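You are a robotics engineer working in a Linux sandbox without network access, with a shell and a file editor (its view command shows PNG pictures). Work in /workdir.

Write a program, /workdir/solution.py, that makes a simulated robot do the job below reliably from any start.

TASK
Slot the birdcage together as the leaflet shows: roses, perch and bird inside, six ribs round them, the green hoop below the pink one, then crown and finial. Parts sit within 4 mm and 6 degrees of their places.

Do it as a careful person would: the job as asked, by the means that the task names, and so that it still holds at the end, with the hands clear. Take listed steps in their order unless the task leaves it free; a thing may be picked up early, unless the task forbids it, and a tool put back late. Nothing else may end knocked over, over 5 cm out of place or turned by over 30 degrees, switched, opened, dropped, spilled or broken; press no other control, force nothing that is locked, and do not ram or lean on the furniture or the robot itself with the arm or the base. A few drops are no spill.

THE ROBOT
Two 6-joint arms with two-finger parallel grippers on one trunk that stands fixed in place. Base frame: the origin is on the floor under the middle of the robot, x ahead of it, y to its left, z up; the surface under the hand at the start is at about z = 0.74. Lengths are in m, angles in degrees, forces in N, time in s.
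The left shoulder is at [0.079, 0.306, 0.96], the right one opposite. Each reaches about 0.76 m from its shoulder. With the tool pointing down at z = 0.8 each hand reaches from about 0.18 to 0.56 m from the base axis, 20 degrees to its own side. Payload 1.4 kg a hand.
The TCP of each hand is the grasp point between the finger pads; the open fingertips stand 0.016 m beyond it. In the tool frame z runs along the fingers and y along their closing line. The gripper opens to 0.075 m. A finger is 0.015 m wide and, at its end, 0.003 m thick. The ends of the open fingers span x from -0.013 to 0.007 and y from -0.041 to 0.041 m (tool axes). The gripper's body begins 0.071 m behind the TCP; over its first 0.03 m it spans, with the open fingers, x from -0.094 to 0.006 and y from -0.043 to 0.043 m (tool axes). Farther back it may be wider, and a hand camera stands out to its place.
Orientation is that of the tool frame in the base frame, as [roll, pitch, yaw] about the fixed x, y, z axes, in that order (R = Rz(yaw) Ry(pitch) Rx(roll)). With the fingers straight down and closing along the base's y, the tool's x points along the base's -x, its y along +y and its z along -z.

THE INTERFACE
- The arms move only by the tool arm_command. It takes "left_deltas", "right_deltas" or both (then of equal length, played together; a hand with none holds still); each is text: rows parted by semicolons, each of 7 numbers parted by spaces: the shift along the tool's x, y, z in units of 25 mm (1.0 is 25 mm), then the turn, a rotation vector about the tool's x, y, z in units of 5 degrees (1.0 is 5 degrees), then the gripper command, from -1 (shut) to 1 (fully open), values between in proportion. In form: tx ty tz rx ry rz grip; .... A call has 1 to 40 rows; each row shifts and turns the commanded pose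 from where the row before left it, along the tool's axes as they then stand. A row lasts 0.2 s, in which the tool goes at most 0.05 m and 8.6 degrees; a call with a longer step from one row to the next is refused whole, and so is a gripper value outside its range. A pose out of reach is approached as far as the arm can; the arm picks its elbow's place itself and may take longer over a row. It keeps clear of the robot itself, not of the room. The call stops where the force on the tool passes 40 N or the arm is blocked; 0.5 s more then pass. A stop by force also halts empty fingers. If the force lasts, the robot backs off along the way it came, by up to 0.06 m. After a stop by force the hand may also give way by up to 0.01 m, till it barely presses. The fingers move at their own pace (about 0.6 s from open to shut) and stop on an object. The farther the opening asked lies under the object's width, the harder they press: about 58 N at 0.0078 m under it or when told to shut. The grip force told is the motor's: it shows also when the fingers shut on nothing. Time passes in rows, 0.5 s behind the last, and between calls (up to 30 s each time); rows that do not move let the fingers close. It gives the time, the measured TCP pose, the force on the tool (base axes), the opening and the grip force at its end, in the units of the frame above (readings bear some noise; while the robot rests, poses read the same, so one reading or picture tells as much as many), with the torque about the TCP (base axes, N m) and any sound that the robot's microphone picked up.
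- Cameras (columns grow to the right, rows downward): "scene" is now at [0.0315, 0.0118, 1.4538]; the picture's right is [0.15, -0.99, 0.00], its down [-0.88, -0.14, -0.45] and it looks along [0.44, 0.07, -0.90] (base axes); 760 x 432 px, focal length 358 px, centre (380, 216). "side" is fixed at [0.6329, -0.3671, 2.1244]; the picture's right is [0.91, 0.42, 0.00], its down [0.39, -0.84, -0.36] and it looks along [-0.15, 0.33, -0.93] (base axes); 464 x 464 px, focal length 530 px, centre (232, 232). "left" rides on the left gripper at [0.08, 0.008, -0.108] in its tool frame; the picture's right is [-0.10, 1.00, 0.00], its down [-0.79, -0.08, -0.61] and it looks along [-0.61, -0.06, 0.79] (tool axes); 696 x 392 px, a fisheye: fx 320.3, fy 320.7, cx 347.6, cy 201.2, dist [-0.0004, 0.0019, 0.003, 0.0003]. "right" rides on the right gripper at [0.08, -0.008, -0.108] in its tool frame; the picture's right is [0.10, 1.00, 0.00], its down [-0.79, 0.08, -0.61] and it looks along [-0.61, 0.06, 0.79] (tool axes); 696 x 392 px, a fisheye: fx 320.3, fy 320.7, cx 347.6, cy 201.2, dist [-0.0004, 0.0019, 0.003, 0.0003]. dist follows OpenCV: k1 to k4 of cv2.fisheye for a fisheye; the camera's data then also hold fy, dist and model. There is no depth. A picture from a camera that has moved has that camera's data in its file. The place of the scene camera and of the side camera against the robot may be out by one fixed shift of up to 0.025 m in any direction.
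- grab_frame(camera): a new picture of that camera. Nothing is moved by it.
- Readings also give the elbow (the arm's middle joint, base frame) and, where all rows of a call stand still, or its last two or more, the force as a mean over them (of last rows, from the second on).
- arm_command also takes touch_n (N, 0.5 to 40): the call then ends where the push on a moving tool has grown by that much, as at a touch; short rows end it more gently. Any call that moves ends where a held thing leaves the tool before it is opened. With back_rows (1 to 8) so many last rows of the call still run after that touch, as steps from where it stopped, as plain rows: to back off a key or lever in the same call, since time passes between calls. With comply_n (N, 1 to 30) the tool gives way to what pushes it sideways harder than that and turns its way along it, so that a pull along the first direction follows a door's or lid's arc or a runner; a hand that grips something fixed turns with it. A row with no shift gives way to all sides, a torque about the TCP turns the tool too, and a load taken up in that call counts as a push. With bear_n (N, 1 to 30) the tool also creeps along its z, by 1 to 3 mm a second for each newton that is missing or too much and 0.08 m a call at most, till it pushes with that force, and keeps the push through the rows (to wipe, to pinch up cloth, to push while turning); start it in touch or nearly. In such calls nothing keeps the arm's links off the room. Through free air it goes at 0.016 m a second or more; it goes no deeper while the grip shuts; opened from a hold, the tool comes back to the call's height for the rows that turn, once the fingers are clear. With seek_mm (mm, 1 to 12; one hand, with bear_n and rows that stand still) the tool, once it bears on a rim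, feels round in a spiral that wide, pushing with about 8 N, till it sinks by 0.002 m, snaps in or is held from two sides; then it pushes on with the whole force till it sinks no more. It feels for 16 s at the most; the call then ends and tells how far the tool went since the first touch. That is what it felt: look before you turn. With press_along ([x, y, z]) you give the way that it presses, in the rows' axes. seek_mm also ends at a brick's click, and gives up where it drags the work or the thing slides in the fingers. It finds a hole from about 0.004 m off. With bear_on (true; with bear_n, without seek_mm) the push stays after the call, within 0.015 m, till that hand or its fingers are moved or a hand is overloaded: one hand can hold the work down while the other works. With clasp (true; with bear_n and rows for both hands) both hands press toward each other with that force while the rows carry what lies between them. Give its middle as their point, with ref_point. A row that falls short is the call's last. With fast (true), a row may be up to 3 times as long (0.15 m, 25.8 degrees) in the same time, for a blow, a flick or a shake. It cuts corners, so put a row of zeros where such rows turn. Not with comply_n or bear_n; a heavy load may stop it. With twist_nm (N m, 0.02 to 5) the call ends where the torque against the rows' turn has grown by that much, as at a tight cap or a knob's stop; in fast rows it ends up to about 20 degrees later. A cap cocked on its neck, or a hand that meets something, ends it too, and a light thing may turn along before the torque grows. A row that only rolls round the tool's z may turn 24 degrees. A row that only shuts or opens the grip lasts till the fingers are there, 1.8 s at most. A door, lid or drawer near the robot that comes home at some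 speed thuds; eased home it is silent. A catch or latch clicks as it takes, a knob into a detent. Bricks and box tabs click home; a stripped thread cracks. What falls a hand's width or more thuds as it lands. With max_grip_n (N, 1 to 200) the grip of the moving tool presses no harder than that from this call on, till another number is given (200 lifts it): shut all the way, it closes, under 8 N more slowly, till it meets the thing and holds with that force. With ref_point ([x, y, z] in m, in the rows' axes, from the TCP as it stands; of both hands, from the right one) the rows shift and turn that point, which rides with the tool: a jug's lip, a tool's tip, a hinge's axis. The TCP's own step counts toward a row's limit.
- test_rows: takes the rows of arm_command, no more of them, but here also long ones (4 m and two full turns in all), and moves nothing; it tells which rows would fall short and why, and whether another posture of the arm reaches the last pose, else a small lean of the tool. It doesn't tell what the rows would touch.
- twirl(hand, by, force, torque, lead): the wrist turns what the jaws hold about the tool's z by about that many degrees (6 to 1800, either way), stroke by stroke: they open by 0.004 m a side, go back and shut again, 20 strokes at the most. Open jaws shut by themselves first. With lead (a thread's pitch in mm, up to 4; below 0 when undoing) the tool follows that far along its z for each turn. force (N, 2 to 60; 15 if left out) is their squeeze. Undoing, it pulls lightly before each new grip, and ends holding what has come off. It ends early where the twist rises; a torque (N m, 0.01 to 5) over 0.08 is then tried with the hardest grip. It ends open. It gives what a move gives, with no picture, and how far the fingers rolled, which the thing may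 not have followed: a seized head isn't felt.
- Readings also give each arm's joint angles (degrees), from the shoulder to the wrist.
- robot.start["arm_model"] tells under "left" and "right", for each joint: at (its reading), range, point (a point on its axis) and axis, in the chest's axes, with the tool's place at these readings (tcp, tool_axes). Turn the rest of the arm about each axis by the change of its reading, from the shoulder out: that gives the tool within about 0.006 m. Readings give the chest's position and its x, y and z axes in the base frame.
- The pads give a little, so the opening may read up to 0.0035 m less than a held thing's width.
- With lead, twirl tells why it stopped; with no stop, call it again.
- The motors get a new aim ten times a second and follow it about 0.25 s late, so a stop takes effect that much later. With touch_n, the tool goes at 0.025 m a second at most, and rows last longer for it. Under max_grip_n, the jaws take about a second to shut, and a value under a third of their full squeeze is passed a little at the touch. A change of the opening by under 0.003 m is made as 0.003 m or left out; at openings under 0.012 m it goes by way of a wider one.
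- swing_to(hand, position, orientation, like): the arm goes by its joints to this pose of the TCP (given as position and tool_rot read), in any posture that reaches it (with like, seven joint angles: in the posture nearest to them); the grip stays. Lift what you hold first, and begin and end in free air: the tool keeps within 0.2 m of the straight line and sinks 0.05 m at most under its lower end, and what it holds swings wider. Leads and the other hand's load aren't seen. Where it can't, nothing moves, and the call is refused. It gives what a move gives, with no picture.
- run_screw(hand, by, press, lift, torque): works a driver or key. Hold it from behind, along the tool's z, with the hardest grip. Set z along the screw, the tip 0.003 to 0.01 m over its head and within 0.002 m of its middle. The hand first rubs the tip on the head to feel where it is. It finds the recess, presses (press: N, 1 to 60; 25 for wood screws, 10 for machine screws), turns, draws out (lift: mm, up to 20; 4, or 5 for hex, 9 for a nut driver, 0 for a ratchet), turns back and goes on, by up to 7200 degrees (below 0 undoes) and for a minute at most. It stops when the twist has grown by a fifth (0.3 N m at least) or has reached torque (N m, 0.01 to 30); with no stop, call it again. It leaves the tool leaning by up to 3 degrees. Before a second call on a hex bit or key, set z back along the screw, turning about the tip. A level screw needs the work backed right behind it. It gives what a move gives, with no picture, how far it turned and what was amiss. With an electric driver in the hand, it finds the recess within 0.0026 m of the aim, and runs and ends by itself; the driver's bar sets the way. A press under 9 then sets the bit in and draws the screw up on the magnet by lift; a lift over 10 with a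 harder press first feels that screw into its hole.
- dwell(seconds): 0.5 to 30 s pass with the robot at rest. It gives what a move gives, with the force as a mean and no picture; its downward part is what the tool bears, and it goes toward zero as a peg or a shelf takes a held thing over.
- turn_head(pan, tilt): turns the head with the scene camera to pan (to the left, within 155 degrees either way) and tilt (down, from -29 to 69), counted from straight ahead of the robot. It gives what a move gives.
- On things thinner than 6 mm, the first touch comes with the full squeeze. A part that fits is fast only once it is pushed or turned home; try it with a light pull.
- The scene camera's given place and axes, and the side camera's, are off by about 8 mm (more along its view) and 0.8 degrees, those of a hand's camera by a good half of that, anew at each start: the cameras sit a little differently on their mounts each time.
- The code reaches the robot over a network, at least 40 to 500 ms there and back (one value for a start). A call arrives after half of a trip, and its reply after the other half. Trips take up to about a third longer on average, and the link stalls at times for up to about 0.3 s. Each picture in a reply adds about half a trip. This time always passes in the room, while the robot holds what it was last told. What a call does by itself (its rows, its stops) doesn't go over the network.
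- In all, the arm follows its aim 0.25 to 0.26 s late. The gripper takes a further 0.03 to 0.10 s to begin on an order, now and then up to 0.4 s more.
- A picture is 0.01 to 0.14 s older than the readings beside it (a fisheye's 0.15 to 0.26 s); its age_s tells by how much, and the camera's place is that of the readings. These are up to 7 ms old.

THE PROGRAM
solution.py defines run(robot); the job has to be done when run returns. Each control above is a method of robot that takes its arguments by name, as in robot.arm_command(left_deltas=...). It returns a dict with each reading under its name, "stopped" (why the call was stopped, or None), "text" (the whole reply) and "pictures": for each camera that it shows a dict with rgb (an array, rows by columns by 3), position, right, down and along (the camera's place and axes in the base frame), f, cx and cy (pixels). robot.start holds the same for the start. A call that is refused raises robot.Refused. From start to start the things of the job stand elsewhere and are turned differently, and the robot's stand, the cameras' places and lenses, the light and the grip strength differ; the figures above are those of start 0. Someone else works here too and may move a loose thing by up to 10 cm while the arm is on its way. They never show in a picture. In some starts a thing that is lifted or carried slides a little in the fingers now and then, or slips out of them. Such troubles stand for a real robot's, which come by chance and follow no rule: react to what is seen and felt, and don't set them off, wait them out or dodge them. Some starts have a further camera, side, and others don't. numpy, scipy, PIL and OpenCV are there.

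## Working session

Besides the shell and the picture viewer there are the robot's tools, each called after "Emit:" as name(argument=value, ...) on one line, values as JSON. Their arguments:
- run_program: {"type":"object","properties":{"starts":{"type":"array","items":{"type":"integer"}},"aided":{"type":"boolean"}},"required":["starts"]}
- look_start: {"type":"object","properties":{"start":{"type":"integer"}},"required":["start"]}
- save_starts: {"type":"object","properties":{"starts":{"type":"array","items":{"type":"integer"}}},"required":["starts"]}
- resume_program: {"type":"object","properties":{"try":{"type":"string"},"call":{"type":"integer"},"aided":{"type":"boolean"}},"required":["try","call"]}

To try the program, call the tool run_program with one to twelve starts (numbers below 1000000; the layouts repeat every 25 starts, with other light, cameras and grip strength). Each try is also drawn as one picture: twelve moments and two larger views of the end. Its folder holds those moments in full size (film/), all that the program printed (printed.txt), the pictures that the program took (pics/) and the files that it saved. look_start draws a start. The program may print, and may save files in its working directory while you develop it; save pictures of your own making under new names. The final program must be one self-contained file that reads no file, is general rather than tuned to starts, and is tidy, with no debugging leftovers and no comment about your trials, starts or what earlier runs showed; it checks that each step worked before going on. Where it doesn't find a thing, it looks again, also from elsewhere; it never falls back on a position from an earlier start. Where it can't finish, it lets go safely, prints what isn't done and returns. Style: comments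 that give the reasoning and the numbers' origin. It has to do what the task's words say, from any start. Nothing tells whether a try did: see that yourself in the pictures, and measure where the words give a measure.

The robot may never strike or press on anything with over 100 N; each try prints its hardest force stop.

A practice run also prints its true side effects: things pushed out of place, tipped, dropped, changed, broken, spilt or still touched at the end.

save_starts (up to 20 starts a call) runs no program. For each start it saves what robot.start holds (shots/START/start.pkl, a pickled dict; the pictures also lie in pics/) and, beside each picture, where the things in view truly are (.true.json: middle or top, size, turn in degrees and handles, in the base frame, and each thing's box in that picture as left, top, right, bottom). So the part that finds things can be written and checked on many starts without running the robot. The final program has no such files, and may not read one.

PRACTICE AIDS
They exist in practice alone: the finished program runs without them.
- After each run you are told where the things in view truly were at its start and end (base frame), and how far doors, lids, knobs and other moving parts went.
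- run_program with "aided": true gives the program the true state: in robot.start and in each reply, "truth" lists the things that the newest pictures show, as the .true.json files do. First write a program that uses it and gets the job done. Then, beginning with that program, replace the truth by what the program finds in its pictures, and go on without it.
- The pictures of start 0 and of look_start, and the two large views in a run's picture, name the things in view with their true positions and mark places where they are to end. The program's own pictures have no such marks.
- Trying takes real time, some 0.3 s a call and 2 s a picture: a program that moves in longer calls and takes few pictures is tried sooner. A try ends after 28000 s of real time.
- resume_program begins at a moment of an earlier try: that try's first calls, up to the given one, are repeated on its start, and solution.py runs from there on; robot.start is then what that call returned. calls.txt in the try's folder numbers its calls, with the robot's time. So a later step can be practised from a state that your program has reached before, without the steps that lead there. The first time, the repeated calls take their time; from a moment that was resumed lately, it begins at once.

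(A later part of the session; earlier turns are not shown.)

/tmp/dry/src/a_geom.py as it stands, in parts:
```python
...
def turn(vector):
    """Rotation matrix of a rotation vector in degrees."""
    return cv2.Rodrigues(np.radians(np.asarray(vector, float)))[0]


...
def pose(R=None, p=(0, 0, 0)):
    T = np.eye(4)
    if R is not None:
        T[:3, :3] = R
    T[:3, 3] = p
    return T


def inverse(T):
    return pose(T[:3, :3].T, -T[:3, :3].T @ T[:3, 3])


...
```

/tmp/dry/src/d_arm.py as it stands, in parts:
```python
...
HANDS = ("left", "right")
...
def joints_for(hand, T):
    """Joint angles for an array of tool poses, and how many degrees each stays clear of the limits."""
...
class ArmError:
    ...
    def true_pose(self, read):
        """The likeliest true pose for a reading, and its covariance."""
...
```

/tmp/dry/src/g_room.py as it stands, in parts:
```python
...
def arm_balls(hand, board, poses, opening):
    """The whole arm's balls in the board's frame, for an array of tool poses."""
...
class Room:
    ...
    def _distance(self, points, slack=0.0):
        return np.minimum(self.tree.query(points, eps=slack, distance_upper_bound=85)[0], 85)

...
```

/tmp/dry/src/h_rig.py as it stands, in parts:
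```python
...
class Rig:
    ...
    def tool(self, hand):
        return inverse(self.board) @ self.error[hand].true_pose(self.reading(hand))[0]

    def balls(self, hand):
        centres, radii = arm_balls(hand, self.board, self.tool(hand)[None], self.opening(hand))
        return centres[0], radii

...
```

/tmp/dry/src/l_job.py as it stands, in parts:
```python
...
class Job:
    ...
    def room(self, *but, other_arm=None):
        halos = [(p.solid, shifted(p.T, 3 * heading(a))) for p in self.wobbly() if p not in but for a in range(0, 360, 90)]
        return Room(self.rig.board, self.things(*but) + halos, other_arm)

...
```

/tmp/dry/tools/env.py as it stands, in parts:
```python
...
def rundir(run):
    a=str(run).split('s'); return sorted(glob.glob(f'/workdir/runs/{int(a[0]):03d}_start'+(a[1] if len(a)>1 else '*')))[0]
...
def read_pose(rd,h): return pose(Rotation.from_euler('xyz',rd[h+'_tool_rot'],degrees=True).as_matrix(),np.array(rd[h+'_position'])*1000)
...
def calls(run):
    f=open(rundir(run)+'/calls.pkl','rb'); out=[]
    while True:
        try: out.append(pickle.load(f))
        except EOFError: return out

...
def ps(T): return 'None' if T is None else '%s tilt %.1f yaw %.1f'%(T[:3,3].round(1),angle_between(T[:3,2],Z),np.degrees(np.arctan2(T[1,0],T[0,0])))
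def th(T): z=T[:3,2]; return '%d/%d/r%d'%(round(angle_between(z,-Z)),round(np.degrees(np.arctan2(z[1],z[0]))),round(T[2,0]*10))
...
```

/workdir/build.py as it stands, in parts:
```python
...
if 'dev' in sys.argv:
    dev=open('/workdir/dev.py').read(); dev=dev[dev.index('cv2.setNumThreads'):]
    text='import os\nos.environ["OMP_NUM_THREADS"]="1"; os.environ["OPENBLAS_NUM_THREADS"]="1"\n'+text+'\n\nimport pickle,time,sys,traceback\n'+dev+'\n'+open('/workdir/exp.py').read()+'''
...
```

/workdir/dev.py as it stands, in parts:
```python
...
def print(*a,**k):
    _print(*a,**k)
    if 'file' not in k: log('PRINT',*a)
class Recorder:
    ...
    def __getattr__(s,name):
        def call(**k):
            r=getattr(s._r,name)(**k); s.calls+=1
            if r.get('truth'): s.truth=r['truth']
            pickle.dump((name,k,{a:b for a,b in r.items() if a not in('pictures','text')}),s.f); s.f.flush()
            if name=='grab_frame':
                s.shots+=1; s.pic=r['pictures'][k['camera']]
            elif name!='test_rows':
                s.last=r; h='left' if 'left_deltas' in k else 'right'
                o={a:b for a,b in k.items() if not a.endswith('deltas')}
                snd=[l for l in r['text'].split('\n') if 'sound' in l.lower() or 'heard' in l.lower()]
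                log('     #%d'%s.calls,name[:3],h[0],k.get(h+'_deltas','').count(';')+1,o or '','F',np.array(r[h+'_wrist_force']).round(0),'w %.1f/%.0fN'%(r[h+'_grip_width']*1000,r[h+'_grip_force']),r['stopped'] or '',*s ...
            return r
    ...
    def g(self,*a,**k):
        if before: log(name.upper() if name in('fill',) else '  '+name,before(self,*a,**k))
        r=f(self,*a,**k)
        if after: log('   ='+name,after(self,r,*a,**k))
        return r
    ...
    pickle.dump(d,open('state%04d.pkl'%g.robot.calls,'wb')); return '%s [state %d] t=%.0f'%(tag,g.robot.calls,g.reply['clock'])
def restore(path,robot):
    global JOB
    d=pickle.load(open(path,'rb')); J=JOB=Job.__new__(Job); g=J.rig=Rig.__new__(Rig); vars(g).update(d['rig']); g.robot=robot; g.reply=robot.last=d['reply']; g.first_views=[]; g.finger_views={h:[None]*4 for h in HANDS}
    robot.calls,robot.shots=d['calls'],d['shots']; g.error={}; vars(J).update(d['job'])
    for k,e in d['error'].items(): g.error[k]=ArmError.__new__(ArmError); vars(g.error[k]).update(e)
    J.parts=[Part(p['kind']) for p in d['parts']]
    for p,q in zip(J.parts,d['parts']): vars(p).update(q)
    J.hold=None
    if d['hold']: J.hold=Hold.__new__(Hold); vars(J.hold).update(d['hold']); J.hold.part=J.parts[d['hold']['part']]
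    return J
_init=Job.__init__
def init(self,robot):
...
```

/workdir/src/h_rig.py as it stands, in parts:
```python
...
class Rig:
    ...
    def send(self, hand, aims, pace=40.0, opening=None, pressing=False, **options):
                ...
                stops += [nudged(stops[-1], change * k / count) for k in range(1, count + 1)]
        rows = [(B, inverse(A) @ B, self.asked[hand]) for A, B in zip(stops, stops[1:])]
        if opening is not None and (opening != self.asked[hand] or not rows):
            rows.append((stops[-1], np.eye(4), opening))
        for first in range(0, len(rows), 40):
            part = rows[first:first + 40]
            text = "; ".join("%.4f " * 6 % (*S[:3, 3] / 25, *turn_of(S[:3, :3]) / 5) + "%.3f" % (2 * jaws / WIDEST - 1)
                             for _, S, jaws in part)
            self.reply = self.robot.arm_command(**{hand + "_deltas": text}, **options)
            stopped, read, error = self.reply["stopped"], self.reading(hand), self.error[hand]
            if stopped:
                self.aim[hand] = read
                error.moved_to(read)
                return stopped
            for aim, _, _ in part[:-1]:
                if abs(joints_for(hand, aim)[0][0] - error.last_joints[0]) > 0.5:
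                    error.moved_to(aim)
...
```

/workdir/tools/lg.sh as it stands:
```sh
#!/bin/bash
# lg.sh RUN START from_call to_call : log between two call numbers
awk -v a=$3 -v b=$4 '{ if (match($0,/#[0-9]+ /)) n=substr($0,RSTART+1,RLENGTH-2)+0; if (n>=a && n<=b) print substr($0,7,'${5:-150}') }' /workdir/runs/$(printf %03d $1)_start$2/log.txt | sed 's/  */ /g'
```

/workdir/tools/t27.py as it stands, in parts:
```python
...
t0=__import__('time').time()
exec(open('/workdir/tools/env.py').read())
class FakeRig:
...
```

View /workdir/v/a.png

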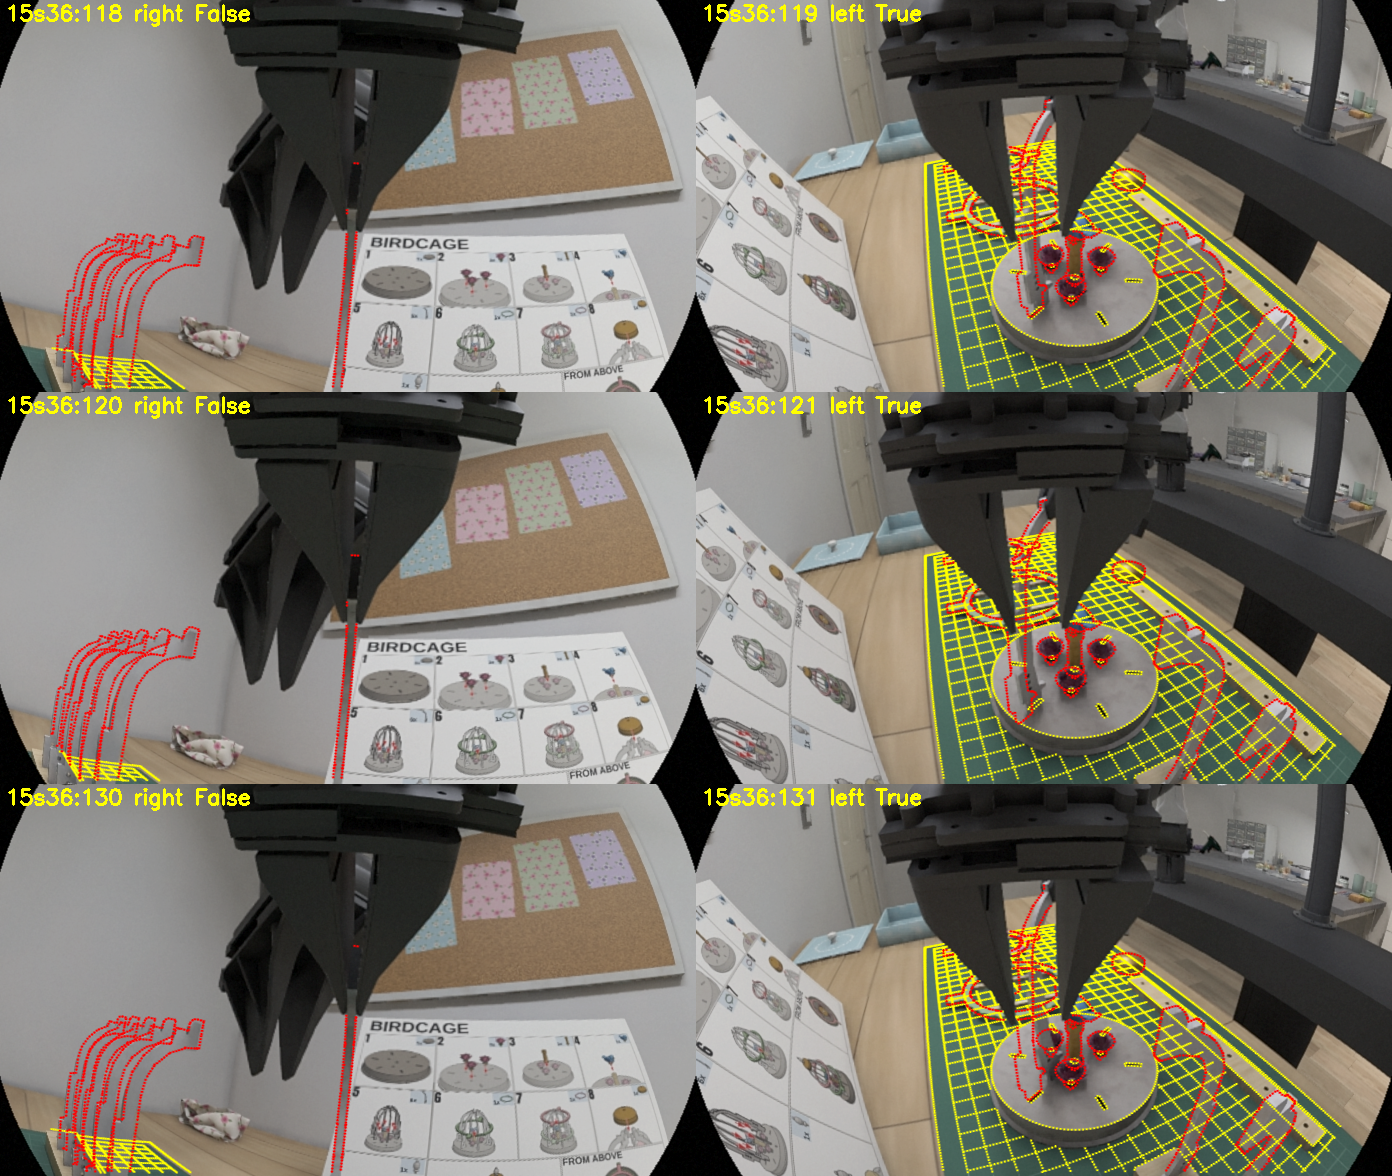

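View /workdir/runs/015_start36/film.png

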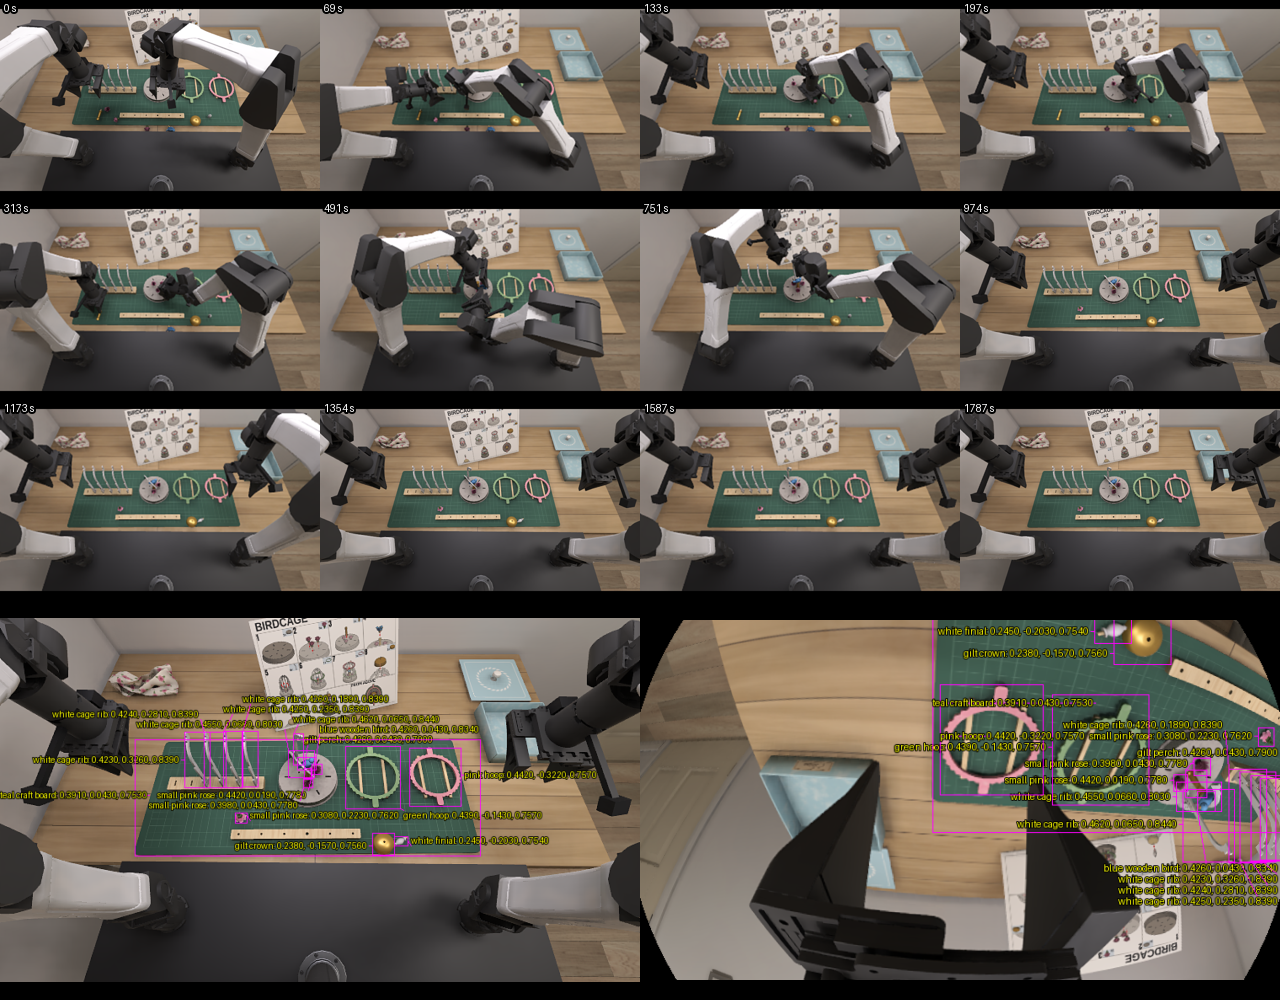

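```bash
cd /workdir && tools/lg.sh 15 36 460 640 190 | grep -v "^ #[0-9]* shot.*\] $" | grep -v "NOT LOC" | tail -n +20 | head -130
```

```text
 hand_over giver 75/79/r-10 [-141. 142. 174.] taker l w4 @[-4, 0, 102] 71/-99/r9 open 22 c3.2 c9.7
 #478 arm r 1 F [ 1. -1. -0.] w 3.5/53N 
 #479 arm l 37 F [-5. -0. -3.] w 21.2/0N stopped in row 32 (left hand): the arm was blocked (forearm on something outside); the commanded pose is now the measured one
PRINT Trying again, as the left hand was stopped on its way: stopped in row 32 (left hand): the arm was blocked (forearm on something outside); the commanded pose is now the measured one
 pass_on [state 479] t=849
 hand_over giver 75/79/r-10 [-141. 142. 174.] taker l w4 @[-4, 0, 102] 71/-99/r9 open 22 c3.2 c9.7
 #480 arm l 14 F [1. 1. 1.] w 21.2/0N 
 #481 arm r 1 F [ 1. 0. -1.] w 3.2/54N 
 #482 arm l 19 F [-1. 0. 3.] w 21.2/0N stopped in row 19 (left hand): the arm was blocked (forearm on something outside); the commanded pose is now the measured one
PRINT Trying again, as the left hand was stopped on its way: stopped in row 19 (left hand): the arm was blocked (forearm on something outside); the commanded pose is now the measured one
 pass_on [state 482] t=860
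 hand_over giver 75/79/r-10 [-141. 142. 174.] taker l w4 @[-4, 0, 102] 71/-99/r9 open 22 c3.2 c9.7
 #483 arm l 16 F [2. 1. 2.] w 21.2/0N 
 #484 arm r 1 F [1. 0. 0.] w 3.2/53N 
 #485 arm l 24 F [-0. 1. 1.] w 21.2/0N 
 #487 shot 199 l [ 9.8 -24. 0.4 -0.3 -1.2 -0.4] BOARD MOVED [-9.3 24.8 0. 0. 0. 0.4]
 =measure sup 0.31 dP [ 22.6 -6.4 24.1 -4.2 -11.9 -0.1] [-144.9 1.3 95.6] tilt 74.2 yaw 85.4 axis 84
 pass_on [state 487] t=874
 hand_over giver 75/79/r-10 [-132. 118. 174.] taker l w4 @[-4, 0, 102] 59/-96/r9 open 22 c2.4 c7.9
 #488 arm l 16 F [1. 0. 2.] w 21.2/0N 
 #489 arm r 1 F [-1. -1. -1.] w 3.2/52N 
 #490 arm l 17 F [0. 0. 1.] w 21.2/0N 
 =measure sup 0.79 dP [11.3 4.8 10.4 2.1 -4.8 2. ] [-147.4 9.5 82.8] tilt 69.6 yaw 84.2 axis 81
 pass_on [state 492] t=889
 hand_over giver 75/79/r-10 [-132. 118. 174.] taker l w4 @[-5, 0, 95] 55/-99/r8 open 22 c2.0 c7.1
 #493 arm l 17 F [-2. -1. -1.] w 21.2/0N 
 #494 arm r 1 F [ 1. 2. -1.] w 3.2/53N 
 #495 arm l 15 F [-3. -1. -0.] w 21.2/0N 
 =measure sup 0.75 dP [ 4.1 0.6 4.2 0.1 -2.1 0.2] [-146.6 11.5 77.5] tilt 67.6 yaw 83.7 axis 81
 #498 arm l 1 F [ 0. 1. -1.] w 21.2/0N 
 #499 arm l 8 {'touch_n': 10} F [-0. -0. 0.] w 21.2/0N 
 #500 arm l 1 F [-0. 0. 1.] w 21.2/0N 
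 #501 arm l 1 {'max_grip_n': 200} F [ 0. 2. -0.] w 1.7/53N 
 #502 arm r 1 {'max_grip_n': 200} F [ 0. 1. -0.] w 21.5/0N 
 #503 arm r 4 F [ 0. 2. -1.] w 21.5/0N 
 =measure sup 0.14 dP [0. 0. 0. 0. 0. 0.] [-142.5 10.1 76.7] tilt 67.2 yaw 82.7 axis 83
 #506 arm r 20 F [-1. 0. -2.] w 21.5/0N 
 pass_on [state 506] t=921
 insert l w4 @[-5, 0, 95] 15/29/r-3 open 22 c1.8
 #507 arm l 26 F [-3. 2. -1.] w 1.7/53N 
 #508 arm r 22 F [-4. 0. -0.] w 21.5/0N 
 =watch True 48/90/r-7 [ 41. -87. 133.]
 =measure sup 0.17 dP [0. 0. 0. 0. 0. 0.] tip [-1.8 -2. ] h 28.1 lean [ 0.1 -0.3 -0.5]
 #511 arm l 2 {'touch_n': 10} F [ 1. -1. 0.] w 1.7/53N 
 =measure sup 0.21 dP [0. 0. 0. 0. 0. 0.] tip [-0.3 0.5] h 20.1 lean [ 0.2 0.2 -0.1]
 #514 arm l 22 {'touch_n': 10} F [ 4. -2. 0.] w 1.7/52N 
 =measure sup 0.21 dP [0. 0. 0. 0. 0. 0.] tip [-0.4 2. ] h -2.0 lean [0.2 0.2 0.1]
 #517 arm l 1 {'max_grip_n': 200} F [-1. 1. -0.] w 21.5/0N 
 #518 arm l 4 F [-1. 1. -1.] w 21.5/0N 
PRINT Trying again, as the rib is not to be seen in its place
 search rib
 #521 arm l 12 F [2. 1. 1.] w 21.5/0N 
 #522 arm r 21 F [1. 0. 1.] w 21.5/0N 
 #525 shot 216 s 
 #526 arm l 7 F [-1. -0. 0.] w 74.2/0N 
 #528 arm r 7 F [-1. -1. -1.] w 74.8/0N 
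 #530 arm l 8 F [ 1. 1. -0.] w 74.2/0N 
 #532 arm r 8 F [2. 2. 0.] w 74.8/0N 
 #534 arm l 11 F [-3. 2. -2.] w 74.2/0N 
 #536 arm l 10 F [-1. -1. -1.] w 74.2/0N 
 #537 arm r 11 F [-0. 0. 0.] w 74.8/0N 
 #539 arm l 10 F [2. 1. 2.] w 74.2/0N 
 #541 arm r 9 F [ 2. -0. 1.] w 74.8/0N 
 #543 arm l 17 F [2. 0. 1.] w 74.2/0N 
 #545 arm r 17 F [1. 0. 1.] w 74.8/0N 
 #547 arm l 12 F [-1. 1. -1.] w 74.2/0N 
 #549 arm r 12 F [2. 0. 1.] w 74.8/0N 
 =search lost ['rib']
 search rib
 #551 arm l 7 F [1. 1. 1.] w 74.2/0N 
 #552 arm r 7 F [-1. -0. -1.] w 74.8/0N 
 #555 shot 231 s 
 #556 arm l 7 F [-2. 1. -2.] w 74.2/0N 
 #558 arm r 6 F [-2. -1. 0.] w 74.8/0N 
 #560 arm l 8 F [ 0. -0. -1.] w 74.2/0N 
 #562 arm r 7 F [2. 0. 1.] w 74.8/0N 
 #564 arm l 11 F [ 2. -2. 1.] w 74.2/0N 
 #566 arm l 10 F [-0. -1. -1.] w 74.2/0N 
 #567 arm r 11 F [ 0. 1. -0.] w 74.8/0N 
 #569 arm l 10 F [-1. -0. 1.] w 74.2/0N 
 #571 arm r 9 F [ 3. -0. 1.] w 74.8/0N 
 #573 arm l 17 F [-2. 1. -1.] w 74.2/0N 
 #575 arm r 17 F [1. 0. 1.] w 74.8/0N 
 #577 arm l 12 F [-0. 0. -1.] w 74.2/0N 
 #579 arm r 12 F [-3. -1. -1.] w 74.8/0N 
 =search lost ['rib']
 pick rib at [-13.8 329.1 20.2] tilt 0.2 yaw 179.9: l w4 @[0, 0, 100] 45/0/r-7 open 22.0 c1.3
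 #581 arm l 12 F [ 1. 0. -1.] w 22.6/0N 
 =sight True [-14.1 329.3 20.6] tilt 0.3 yaw 179.4
 #583 arm l 1 F [-2. -0. 0.] w 22.6/0N 
 #584 arm l 8 {'touch_n': 10} F [-1. 0. 1.] w 22.6/0N 
 #585 arm l 1 F [ 0. 0. -0.] w 22.6/0N 
 #586 arm l 1 {'max_grip_n': 200} F [-0. -0. 0.] w 3.2/53N 
 #587 arm l 4 F [ 2. 0. -1.] w 3.2/53N 
 =measure sup 0.97 dP [ 0. 0.1 -0.7 -0.1 0.3 0.1] [-15.1 329.2 51. ] tilt 0.6 yaw 179.3
 pass_on [state 588] t=1248
 hand_over giver 75/-81/r-8 [-80. -44. 174.] taker r w4 @[7, 0, 48] 80/84/r-9 open 22 c0.0 c5.8
 #589 arm l 30 F [-2. 1. 1.] w 3.2/53N 
 #590 arm r 29 F [-1. 0. 1.] w 22.0/0N 
 =measure sup 0.59 dP [ 2.5 0.1 -4. -0.1 1.7 -0.4] [-33.5 -87.9 94.9] tilt 37.3 yaw 77.8 axis 136
 #593 arm r 1 F [-1. -0. 1.] w 22.0/0N 
 #594 arm r 8 {'touch_n': 10} F [-1. -0. 1.] w 22.0/0N 
 #595 arm r 1 F [ 0. -0. 0.] w 22.0/0N 
 #596 arm r 1 {'max_grip_n': 200} F [-0. -2. 0.] w 3.2/53N 
 #597 arm l 1 {'max_grip_n': 200} F [-0. -0. -0.] w 21.2/0N 
 #598 arm l 4 F [ 1. -0. -0.] w 21.2/0N 
 =measure sup 0.59 dP [-1. 0.3 -0.8 0.5 0.4 -0.2] [-33.9 -87.2 95.5] tilt 37.2 yaw 76.5 axis 136
 #601 arm l 18 F [-1. -0. -1.] w 21.2/0N 
 pass_on [state 601] t=1287
 hand_over giver 55/19/r-7 [ -27. -125. 84.] taker l w4 @[-5, 0, 115] 26/-75/r1 open 22 c1.9 c4.4
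 #602 arm r 11 F [-0. -0. -1.] w 3.2/53N 
 #603 arm l 19 F [-2. 1. 0.] w 21.2/0N 
 =measure sup 0.86 dP [ 0.1 0.1 -0.6 0.4 -0.6 -0.1] [ -52.5 -152.8 62. ] tilt 57.3 yaw 7.0 axis 53
 #606 arm l 1 F [-1. 0. -1.] w 21.2/0N 
 #607 arm l 8 {'touch_n': 10} F [-2. 1. 1.] w 21.2/0N 
 #608 arm l 3 F [-1. 0. 0.] w 21.2/0N 
 #609 arm l 3 F [-1. 0. -0.] w 21.2/0N 
 #610 arm l 1 {'max_grip_n': 200} F [-1. 1. 0.] w 3.2/53N 
 #611 arm r 1 {'max_grip_n': 200} F [ 0. -1. -1.] w 21.2/0N 
 #612 arm r 4 F [ 2. 0. -1.] w 21.2/0N 
 =measure sup 0.71 dP [ 2.7 -0. -0.6 0.3 1.3 0.5] [ -52.2 -152.3 62.2] tilt 58.4 yaw 5.9 axis 53
 #615 arm r 12 F [-1. 1. -1.] w 21.2/0N 
 pass_on [state 615] t=1313
 insert l w4 @[-20, 0, 129] 46/30/r-7 open 22 c0.9
 #616 arm l 16 F [ 2. -2. -0.] w 3.2/53N 
 #617 arm r 19 F [ 0. -0. -0.] w 21.2/0N 
 =watch True 48/75/r-7 [108. -44. 108.]
 =measure sup 0.67 dP [ 4.3 0.4 -1.4 -0.1 1.4 0.1] tip [-4.4 -4.1] h 22.9 lean [-0.9 1.5 -0. ]
 #620 arm l 1 {'touch_n': 10} F [ 1. -2. 0.] w 3.2/54N 
 #621 arm l 1 F [ 1. -1. -0.] w 3.2/53N 
```

```bash
cd /workdir && cat > tools/t41.py <<'E'
exec(open('/workdir/tools/env.py').read())
import io,contextlib
os.chdir('/tmp')
_d=open('/workdir/dev.py').read(); exec(_d[_d.index('def restore'):_d.index('_init=Job')])
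class R: Refused=KeyError
def state(run,n): return restore('%s/state%04d.pkl'%(rundir(run),n),R())
E
cat > /tmp/a.py <<'E'
exec(open('/workdir/tools/t41.py').read())
for n in (479,482):
    J=state('15s36',n); g=J.rig
    for h in HANDS: print(h,ps(g.tool(h)),th(g.tool(h)),g.reply[h+'_joint angles'] if h+'_joint angles' in g.reply else [k for k in g.reply], g.reply[h+'_elbow'])
    c,r=g.balls('left'); room=J.room(J.hold.part)
    d=room._distance(c)-r
    for k in np.argsort(d)[:6]: print('   ',k,len(r),c[k],r[k],d[k])
    print(c[-9:],r[-9:],d[-9:])
    c2,r2=g.balls('right'); D=cdist(c,c2)-r[:,None]-r2; print('arm',D.min(),np.unravel_index(D.argmin(),D.shape))
E
python /tmp/a.py; tools/lg.sh 15 36 460 479 190 | tail -12
```

```text
left [-100.1  166.4  189.5] tilt 119.1 yaw -149.6 61/-102/r8 [-7.5, 30.9, 0.0, 107.0, 71.9, 33.3, 26.7] [0.2142, 0.3199, 1.1871]
right [-146.3  136.3  158.8] tilt 108.1 yaw -109.7 72/80/r-9 [57.3, 24.3, 0.0, 123.5, -39.1, 69.1, -4.7] [0.1289, -0.1919, 1.201]
    187 188 [ -9.05 326.68 215.41] 38.0 7.848831055274495
    150 188 [-27.11 226.84 158.41] 11.596508054550133 10.521118771334452
    164 188 [-16.   240.52 181.58] 16.0 10.527805421670738
    165 188 [-34.76 249.95 172.19] 16.0 20.025562092237877
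    148 188 [-35.64 221.83 170.43] 11.596508054550133 24.974932664550856
    160 188 [-29.16 232.8  200.11] 16.0 32.87832121686428
[[-296.01  293.49  304.96]
 [-256.05  298.12  373.18]
 [-216.09  302.74  441.4 ]
 [-174.52  307.54  413.22]
 [-132.96  312.35  385.04]
 [ -91.39  317.16  356.86]
 [ -49.83  321.97  328.67]
 [  -8.26  326.77  300.49]
 [  -9.05  326.68  215.41]] [48. 48. 52. 48. 45. 45. 42. 42. 38.] [37.   37.   33.   37.   40.   40.   43.   43.    7.85]
arm 27.176390847785015 (np.int64(1), np.int64(50))
left [-131.4  155.3  148.3] tilt 111.3 yaw -114.3 69/-97/r9 [-9.3, 33.6, 0.0, 125.3, 55.7, 25.3, 45.3] [0.224, 0.3271, 1.18]
right [-141.   141.1  174.3] tilt 104.7 yaw -105.0 75/79/r-10 [57.3, 23.7, 0.0, 123.6, -42.4, 69.8, -5.1] [0.1279, -0.1938, 1.202]
    187 188 [-70.74 329.21 144.17] 38.0 18.81432765524204
    181 188 [-206.81  309.07  435.19] 52.0 33.0
    179 188 [-292.35  296.41  302.47] 48.0 37.0
    180 188 [-249.58  302.74  368.83] 48.0 37.0
    182 188 [-178.09  313.32  393.93] 48.0 37.0
    164 188 [-76.37 245.03 108.85] 16.0 38.944019325493976
[[-292.35  296.41  302.47]
 [-249.58  302.74  368.83]
 [-206.81  309.07  435.19]
 [-178.09  313.32  393.93]
 [-149.36  317.57  352.68]
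 [-120.64  321.83  311.43]
 [ -91.92  326.08  270.17]
 [ -63.19  330.33  228.92]
 [ -70.74  329.21  144.17]] [48. 48. 52. 48. 45. 45. 42. 42. 38.] [37.   37.   33.   37.   40.   40.   43.   43.   18.81]
arm 12.020081980893163 (np.int64(53), np.int64(1))
PRINT Trying again, as the rib doesn't go into its place
 pass_on [state 476] t=835
 hand_over giver 75/79/r-10 [-141. 142. 174.] taker l w4 @[-4, 0, 102] 71/-99/r9 open 22 c3.2 c9.7
 #477 arm r 9 F [ 2. -1. 4.] w 3.5/53N 
PRINT Trying again, as no clear way for the left hand
 pass_on [state 477] t=838
 hand_over giver 75/79/r-10 [-141. 142. 174.] taker l w4 @[-4, 0, 102] 71/-99/r9 open 22 c3.2 c9.7
 #478 arm r 1 F [ 1. -1. -0.] w 3.5/53N 
 #479 arm l 37 F [-5. -0. -3.] w 21.2/0N stopped in row 32 (left hand): the arm was blocked (forearm on something outside); the commanded pose is now the measured one
PRINT Trying again, as the left hand was stopped on its way: stopped in row 32 (left hand): the arm was blocked (forearm on something outside); the commanded pose is now the measured one
 pass_on [state 479] t=849
 hand_over giver 75/79/r-10 [-141. 142. 174.] taker l w4 @[-4, 0, 102] 71/-99/r9 open 22 c3.2 c9.7
```

```bash
cd /workdir && cat > /tmp/a.py <<'E'
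exec(open('/workdir/tools/t41.py').read())
C=calls('15s36')
J=state('15s36',477); g=J.rig
def replay(T,text):
    out=[]
    for row in text.split(';'):
        v=np.array(row.split(),float); T=T@pose(turn(v[3:6]*5),v[:3]*25); out.append(T)
    return np.array(out)
for n,st in ((479,477),(482,479),(485,482)):
    J=state('15s36',st); g=J.rig
    name,k,r=C[n-1]; prev=[c for c in C[:n-1] if c[0]=='arm_command'][-1][2]
    A=read_pose(prev,'left'); W=replay(A,k['left_deltas'])
    W=np.array([inverse(g.board)@g.error['left'].true_pose(T)[0] for T in W])
    room=J.room(J.hold.part); c,rr=arm_balls('left',g.board,W,22); d=room._distance(c)-rr
    print(n,r['stopped'])
    for i in range(0,len(W)): 
        if d[i].min()<30: print(i+1,W[i,:3,3].round(),th(W[i]),d[i].argmin(),d[i].min().round(1),c[i,-1].round(),joints_for('left',g.board@W[i])[0].round())
E
python /tmp/a.py
```

```text
479 stopped in row 32 (left hand): the arm was blocked (forearm on something outside); the commanded pose is now the measured one
18 [-80. 129. 216.] 45/-110/r2 151 29.4 [ 44. 228. 315.] [ -7.  28.  87.  77. -43.  -2.]
19 [-84. 133. 212.] 46/-111/r3 151 21.0 [ 41. 238. 304.] [ -6.  28.  89.  77. -44.  -4.]
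20 [-87. 137. 207.] 48/-111/r4 151 14.9 [ 38. 248. 292.] [ -4.  29.  91.  77. -45.  -6.]
21 [-91. 141. 204.] 49/-111/r4 151 14.3 [ 34. 257. 281.] [ -3.  29.  93.  76. -46.  -8.]
22 [-95. 145. 200.] 51/-111/r5 151 15.2 [ 29. 267. 270.] [ -2.  30.  95.  76. -47. -10.]
23 [-98. 149. 197.] 52/-111/r5 150 17.2 [ 24. 276. 259.] [ -0.  30.  97.  76. -48. -12.]
24 [-102.  152.  194.] 54/-110/r6 150 14.1 [ 18. 286. 249.] [  1.  30.  99.  76. -49. -14.]
25 [-105.  156.  192.] 55/-110/r6 150 12.7 [ 11. 294. 238.] [  2.  31. 101.  76. -50. -16.]
26 [-108.  159.  189.] 57/-109/r7 150 14.4 [  4. 303. 229.] [  4.  31. 103.  76. -51. -18.]
27 [-112.  162.  187.] 59/-108/r7 187 9.9 [ -3. 311. 219.] [  5.  31. 105.  76. -52. -20.]
28 [-115.  165.  185.] 60/-107/r8 187 5.2 [-11. 319. 210.] [  6.  32. 107.  76. -53. -22.]
29 [-118.  168.  183.] 62/-107/r8 187 4.1 [-20. 326. 201.] [  8.  32. 109.  76. -54. -24.]
30 [-121.  171.  182.] 64/-105/r8 187 5.4 [-29. 333. 193.] [  9.  33. 111.  76. -55. -26.]
31 [-123.  174.  181.] 65/-104/r9 187 7.8 [-39. 340. 184.] [ 10.  33. 113.  76. -56. -28.]
32 [-126.  177.  179.] 67/-103/r9 187 12.3 [-49. 346. 177.] [ 12.  33. 114.  75. -57. -30.]
33 [-129.  179.  178.] 68/-102/r9 187 19.5 [-59. 351. 169.] [ 13.  34. 116.  75. -58. -32.]
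34 [-131.  182.  177.] 70/-100/r9 187 27.3 [-70. 356. 162.] [ 14.  34. 118.  75. -59. -34.]
35 [-139.  154.  154.] 71/-99/r9 187 27.3 [-80. 329. 138.] [  9.  35. 125.  62. -65. -45.]
36 [-140.  147.  149.] 71/-99/r9 187 26.3 [-80. 320. 134.] [  8.  35. 127.  58. -66. -48.]
37 [-140.  147.  149.] 71/-99/r9 187 26.3 [-80. 320. 134.] [  8.  35. 127.  58. -66. -48.]
482 stopped in row 19 (left hand): the arm was blocked (forearm on something outside); the commanded pose is now the measured one
13 [-128.  185.  168.] 54/-102/r7 187 29.9 [-39. 341. 216.] [ 11.  25. 117.  65. -49. -29.]
14 [-130.  175.  163.] 58/-102/r8 187 20.5 [-46. 337. 196.] [ 10.  27. 119.  64. -52. -33.]
15 [-133.  166.  159.] 62/-101/r9 187 14.9 [-54. 332. 177.] [  9.  29. 121.  62. -56. -37.]
16 [-136.  158.  155.] 66/-101/r9 187 15.2 [-63. 327. 159.] [  9.  31. 123.  61. -60. -41.]
17 [-138.  150.  151.] 70/-100/r9 187 21.7 [-74. 323. 142.] [  8.  34. 125.  59. -64. -45.]
18 [-139.  147.  150.] 71/-99/r9 187 25.8 [-79. 321. 134.] [  8.  35. 126.  59. -66. -47.]
19 [-139.  147.  150.] 71/-99/r9 187 25.8 [-79. 321. 134.] [  8.  35. 126.  59. -66. -47.]
485 None
21 [-136.  167.  155.] 67/-95/r9 187 29.8 [-78. 343. 159.] [ 12.  29. 127.  56. -62. -42.]
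22 [-138.  154.  152.] 70/-98/r9 187 26.5 [-79. 328. 142.] [  9.  33. 127.  58. -64. -45.]
23 [-140.  148.  149.] 71/-99/r9 187 26.1 [-80. 321. 134.] [  8.  35. 126.  59. -65. -47.]
24 [-140.  148.  149.] 71/-99/r9 187 26.1 [-80. 321. 134.] [  8.  35. 126.  59. -65. -47.]
```

```bash
cd /workdir && grep -n "FILL 13" runs/015_start42/log.txt; awk '/FILL 13/{f=1} f' runs/015_start42/log.txt | cut -c7-190 | sed 's/  */ /g' | head -120
```

```text
652: 3952 FILL 13 crown [state 452] t=866
FILL 13 crown [state 452] t=866
 pick crown at [-183.9 -184.6 -0. ] tilt 0.0 yaw 0.0: r w55 @[-3, 0, 12] 30/90/r-5 open 73 c3.0
 #453 arm r 15 F [ 1. 1. -0.] w 72.7/0N 
 #454 shot 195 r [ 0.9 -0.1 0.1 -0.1 -0. 0. ] 
 =sight True [-183.8 -185. 0. ] tilt 0.0 yaw 0.0
 #455 arm r 8 {'touch_n': 10} F [-0. -0. 0.] w 72.7/0N 
 #456 arm r 1 {'max_grip_n': 7} F [0. 0. 2.] w 54.4/7N 
 #457 arm r 1 {'max_grip_n': 200} F [-1. -0. 0.] w 53.6/54N 
 #458 arm r 4 F [-0. 0. -1.] w 53.6/54N 
 #459 shot 196 r [-0.1 -0.3 -0.2 -0. 0. -0. ] 
 =measure sup 0.83 dP [ 0.6 0. -1.1 -0. -0.2 -0.2] [-182.8 -185.6 29. ] tilt 0.2 yaw 0.2
 pass_on [state 459] t=881
 insert r w55 @[0, -2, 12] 30/30/r-5 open 73 c1.4
 #460 arm l 24 F [2. 1. 0.] w 32.4/0N 
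 #461 arm r 11 F [-0. 0. 0.] w 53.6/54N 
 #462 arm l 20 F [-2. 0. -1.] w 32.4/0N 
 =watch True 48/-75/r-7 [-37. 111. 286.]
 #463 shot 197 r [-0.5 0.5 -0.1 0. 0. 0.1] 
 #464 shot 198 l [ 0.8 0.1 0.1 -0. -0.2 0.1] 
 =measure sup 0.80 dP [-0.1 0. 0.2 -0.5 0.2 -0.3] tip [-2.8 1.3] h 22.2 lean [0.3 0.6]
 #465 arm r 4 {'touch_n': 10} F [1. 1. 2.] w 53.6/54N 
 #466 arm r 1 F [2. 2. 0.] w 53.6/53N 
 #467 arm r 1 F [2. 0. 0.] w 53.6/54N 
 #468 shot 199 r [ 0.3 -0.6 -0.4 -0.1 0. -0.1] 
 #469 shot 200 l [-0.3 0. -0. 0. 0.1 0. ] 
 =measure sup 0.82 dP [-0.2 0. 0.5 -0.4 0. 0.2] tip [0.8 0.3] h 11.7 lean [0.4 0.2]
 #470 arm r 18 {'touch_n': 10} F [0. 1. 2.] w 53.6/54N 
 #471 shot 201 r [ 0.8 -1.3 0.5 -0. -0. -0.2] 
 #472 shot 202 l [-0.1 0.1 -0. -0. 0. 0. ] 
 =measure sup 0.79 dP [ 0. 0.1 0. -0. -0. 0.3] tip [ 2.7 -1.1] h -0.6 lean [0.3 0.1]
 #473 arm r 1 {'max_grip_n': 200} F [-0. -0. 0.] w 72.7/0N 
 #474 arm r 4 F [-0. -0. -0.] w 72.7/0N 
 #475 shot 203 r [ 0.2 -0.6 -0.4 -0. 0.1 -0.1] 
 #476 shot 204 l [-0.1 0.1 0. -0. 0. 0. ] 
 =verify crown off [3.1 0.7]
FILL 14 finial [state 476] t=912
 pick finial at [-181.1 -265.7 8. ] tilt 0.0 yaw 0.0: l w16 @[-1, 0, 13] 50/-60/r-8 open 34 c1.1
 #477 arm r 13 F [-1. -0. -1.] w 72.7/0N 
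 #478 arm l 22 F [-1. 4. -0.] w 32.4/0N 
 #479 shot 205 l [ 1.7 1. -0.9 0.1 -0. 0. ] 
 =sight True [-181.6 -265.6 8. ] tilt 0.0 yaw 0.0
 #480 arm l 1 F [ 0. -1. -0.] w 32.4/0N 
 #481 arm l 1 F [-1. 4. 0.] w 32.4/0N 
 #482 arm l 8 {'touch_n': 10} F [-0. 2. 1.] w 32.4/0N 
 #483 arm l 1 {'max_grip_n': 7} F [ 0. -1. -0.] w 15.1/10N 
 #484 arm l 1 {'max_grip_n': 200} F [-3. 5. 0.] w 14.4/58N 
 #485 arm l 4 F [ 2. -4. -0.] w 14.4/58N 
 #486 shot 206 l [-0.9 0.7 -1.8 0.1 0.1 0.1] 
 =measure sup 0.56 dP [-0.6 0.1 0.1 0. -0.7 -0.2] [-183.2 -266.5 35.6] tilt 0.5 yaw 0.1
 pass_on [state 486] t=937
 insert l w16 @[0, 0, 13] 49/-75/r-8 open 34 c2.1
 #487 arm l 11 F [ 4. -3. 0.] w 14.4/58N 
 #488 arm r 12 F [-2. -1. -2.] w 72.7/0N 
 =watch True 36/74/r-6 [-28. -94. 330.]
 #489 shot 207 l [ 1.4 2.3 -0.8 0.1 0.1 0.3] 
 #490 shot 208 r [ 0.3 0. 0.5 0.1 -0.1 0.2] 
 =measure sup 0.64 dP [-0.8 -0.1 1.1 0.1 -0. -0.1] tip [0.3 1.9] h 17.5 lean [0.4 0.3]
 #491 arm l 2 {'touch_n': 10} F [ 1. -1. 1.] w 14.4/58N 
 #492 shot 209 l [-0.5 -0.2 0.1 -0.1 0. -0.1] 
 #493 shot 210 r [ 0. -0.5 -0.3 -0.1 0.1 -0.1] 
 =measure sup 0.65 dP [-0.3 -0. 0.4 -0.3 -0.5 0. ] tip [-0.1 -1. ] h 10.5 lean [-0.4 -0.1]
 #494 arm l 18 {'touch_n': 10} F [-2. 2. -0.] w 14.4/58N 
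 #495 shot 211 l [-0.5 -0.7 0.7 -0.1 -0.1 -0.1] 
 #496 shot 212 r [ 0. -0.1 -0.1 -0. 0. -0. ] 
 =measure sup 0.58 dP [-0.3 -0. 0.2 0. -0.9 -0.3] tip [ 1.4 -4.6] h 0.9 lean [-2.1 -0.8]
 #497 arm l 3 F [-1. 1. -1.] w 14.4/58N 
 #498 arm l 2 {'touch_n': 10} F [-1. 0. 0.] w 14.4/58N 
 #499 arm l 1 F [-2. 1. -0.] w 14.4/58N 
 #500 shot 213 l [-0.1 0.3 -0.1 0. 0.1 0. ] 
 #501 shot 214 r [ 0.1 -0.1 -0. -0. 0. -0. ] 
 =measure sup 0.64 dP [-0.1 -0. 0.2 -0.2 0.5 0. ] tip [-0.4 0.3] h 10.5 lean [0.3 0.1]
 #502 arm l 18 {'touch_n': 10} F [ 1. -0. 6.] w 14.4/58N 
 #503 shot 215 l [ 0. -0.4 0.7 -0.1 -0.1 -0. ] 
 #504 shot 216 r [ 0. -0.1 -0. -0. 0. -0. ] 
 =measure sup 0.62 dP [-0.4 -0. 0.7 -0. -0.3 -0.3] tip [ 4.3 -6.3] h 7.9 lean [-1.5 -1.5]
 #505 arm l 1 F [0. 0. 2.] w 14.4/58N 
 #506 arm l 2 {'touch_n': 10} F [-3. 2. 1.] w 14.4/58N 
 #507 arm l 1 F [-1. 0. 1.] w 14.4/58N 
 #508 arm l 1 F [-2. 1. 1.] w 14.4/57N 
 #509 shot 217 l [-0.3 -0.1 -0.3 0. 0.1 -0. ] 
 #510 shot 218 r [-0. -0. -0. -0. 0. -0.] 
 =measure sup 0.62 dP [ 0.1 0. -0.1 -0.3 0. -0.1] tip [ 0. -0.6] h 8.1 lean [0.2 0. ]
 #511 arm l 1 F [-2. 0. -1.] w 14.4/59N 
 #512 arm l 1 {'touch_n': 10} F [ 3. -2. 1.] w 14.4/58N 
 #513 arm l 1 F [-0. -0. -0.] w 14.4/58N 
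 #514 arm l 1 F [ 2. -2. 0.] w 14.4/58N 
 #515 shot 219 l [-0.1 0.2 -0.6 0.1 -0. -0. ] 
 #516 shot 220 r [ 0. -0. -0. -0. -0. 0.] 
 =measure sup 0.64 dP [-0.1 -0.1 0.4 -0.2 0. -0. ] tip [ 0.1 -0.5] h 10.2 lean [0.3 0. ]
 #517 arm l 18 {'touch_n': 10} F [ 2. -1. 4.] w 14.4/58N 
 #518 shot 221 l [ 0. -0.5 0.8 -0.1 -0.1 -0. ] 
 #519 shot 222 r [ 0. -0. -0. -0. 0. 0.] 
 =measure sup 0.64 dP [-0. 0. -0.2 -0. -0.6 -0.2] tip [ 5.8 -6.8] h 7.7 lean [-2.3 -1.8]
 #520 arm l 1 F [-2. 1. 1.] w 14.4/57N 
 #521 arm l 2 {'touch_n': 10} F [-2. 1. -0.] w 14.4/58N 
 #522 arm l 1 F [-1. 2. 1.] w 14.4/58N 
 #523 arm l 1 F [-1. -0. 1.] w 14.4/58N 
 #524 shot 223 l [-0.3 -0.2 0.2 -0. -0. -0.1] 
 #525 shot 224 r [ 0. -0. -0. -0. 0. 0.] 
 =measure sup 0.67 dP [ 0.1 0. -0.1 -0.2 0.4 -0.1] tip [-0.1 2.9] h 8.4 lean [1. 0.3]
 #526 arm l 1 F [-1. 1. -1.] w 14.4/58N 
 #527 arm l 1 {'touch_n': 10} F [ 3. -1. 1.] w 14.4/58N 
 #528 arm l 1 F [ 2. -1. 0.] w 14.4/58N 
 #529 arm l 1 F [ 2. -1. 0.] w 14.4/58N 
 #530 shot 225 l [ 0. 0.4 -0.6 0.1 0. 0. ] 
 #531 shot 226 r [ 0. 0. -0. -0. 0. 0.] 
 =measure sup 0.62 dP [ 0.1 -0. 0. 0. 0.3 -0.2] tip [0.3 1.9] h 8.9 lean [0.4 0.3]
 #532 arm l 17 {'touch_n': 10} F [ 2. -1. 4.] w 14.4/58N 
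 #533 shot 227 l [ 0.7 0.3 0.3 -0. -0.1 0.1] 
 #534 shot 228 r [ 0. -0. -0. -0. 0. -0.] 
 =measure sup 0.62 dP [ 0.1 0. -0.3 -0.2 0.4 -0.1] tip [ 4.8 -2.6] h 8.1 lean [-0.9 -1.1]
 #535 arm l 1 F [ 1. -0. 1.] w 14.4/58N 
 #536 arm l 2 {'touch_n': 10} F [-3. 1. -1.] w 14.4/59N 
 #537 arm l 1 F [ 0. -1. 0.] w 14.4/58N 
 #538 arm l 1 F [-1. 0. 1.] w 14.4/58N 
 #539 shot 229 l [-0.4 -0.1 -0.3 0. 0.1 -0. ] 
 #540 shot 230 r [-0. -0. -0. -0. 0. 0.] 
 =measure sup 0.60 dP [-0.1 -0. 0. -0.1 -0.5 -0.1] tip [-2.4 1.4] h 8.2 lean [0. 0.3]
 #541 arm l 1 F [-3. 2. -1.] w 14.4/59N 
 #542 arm l 1 {'touch_n': 10} F [ 4. -1. 0.] w 14.4/58N 
```

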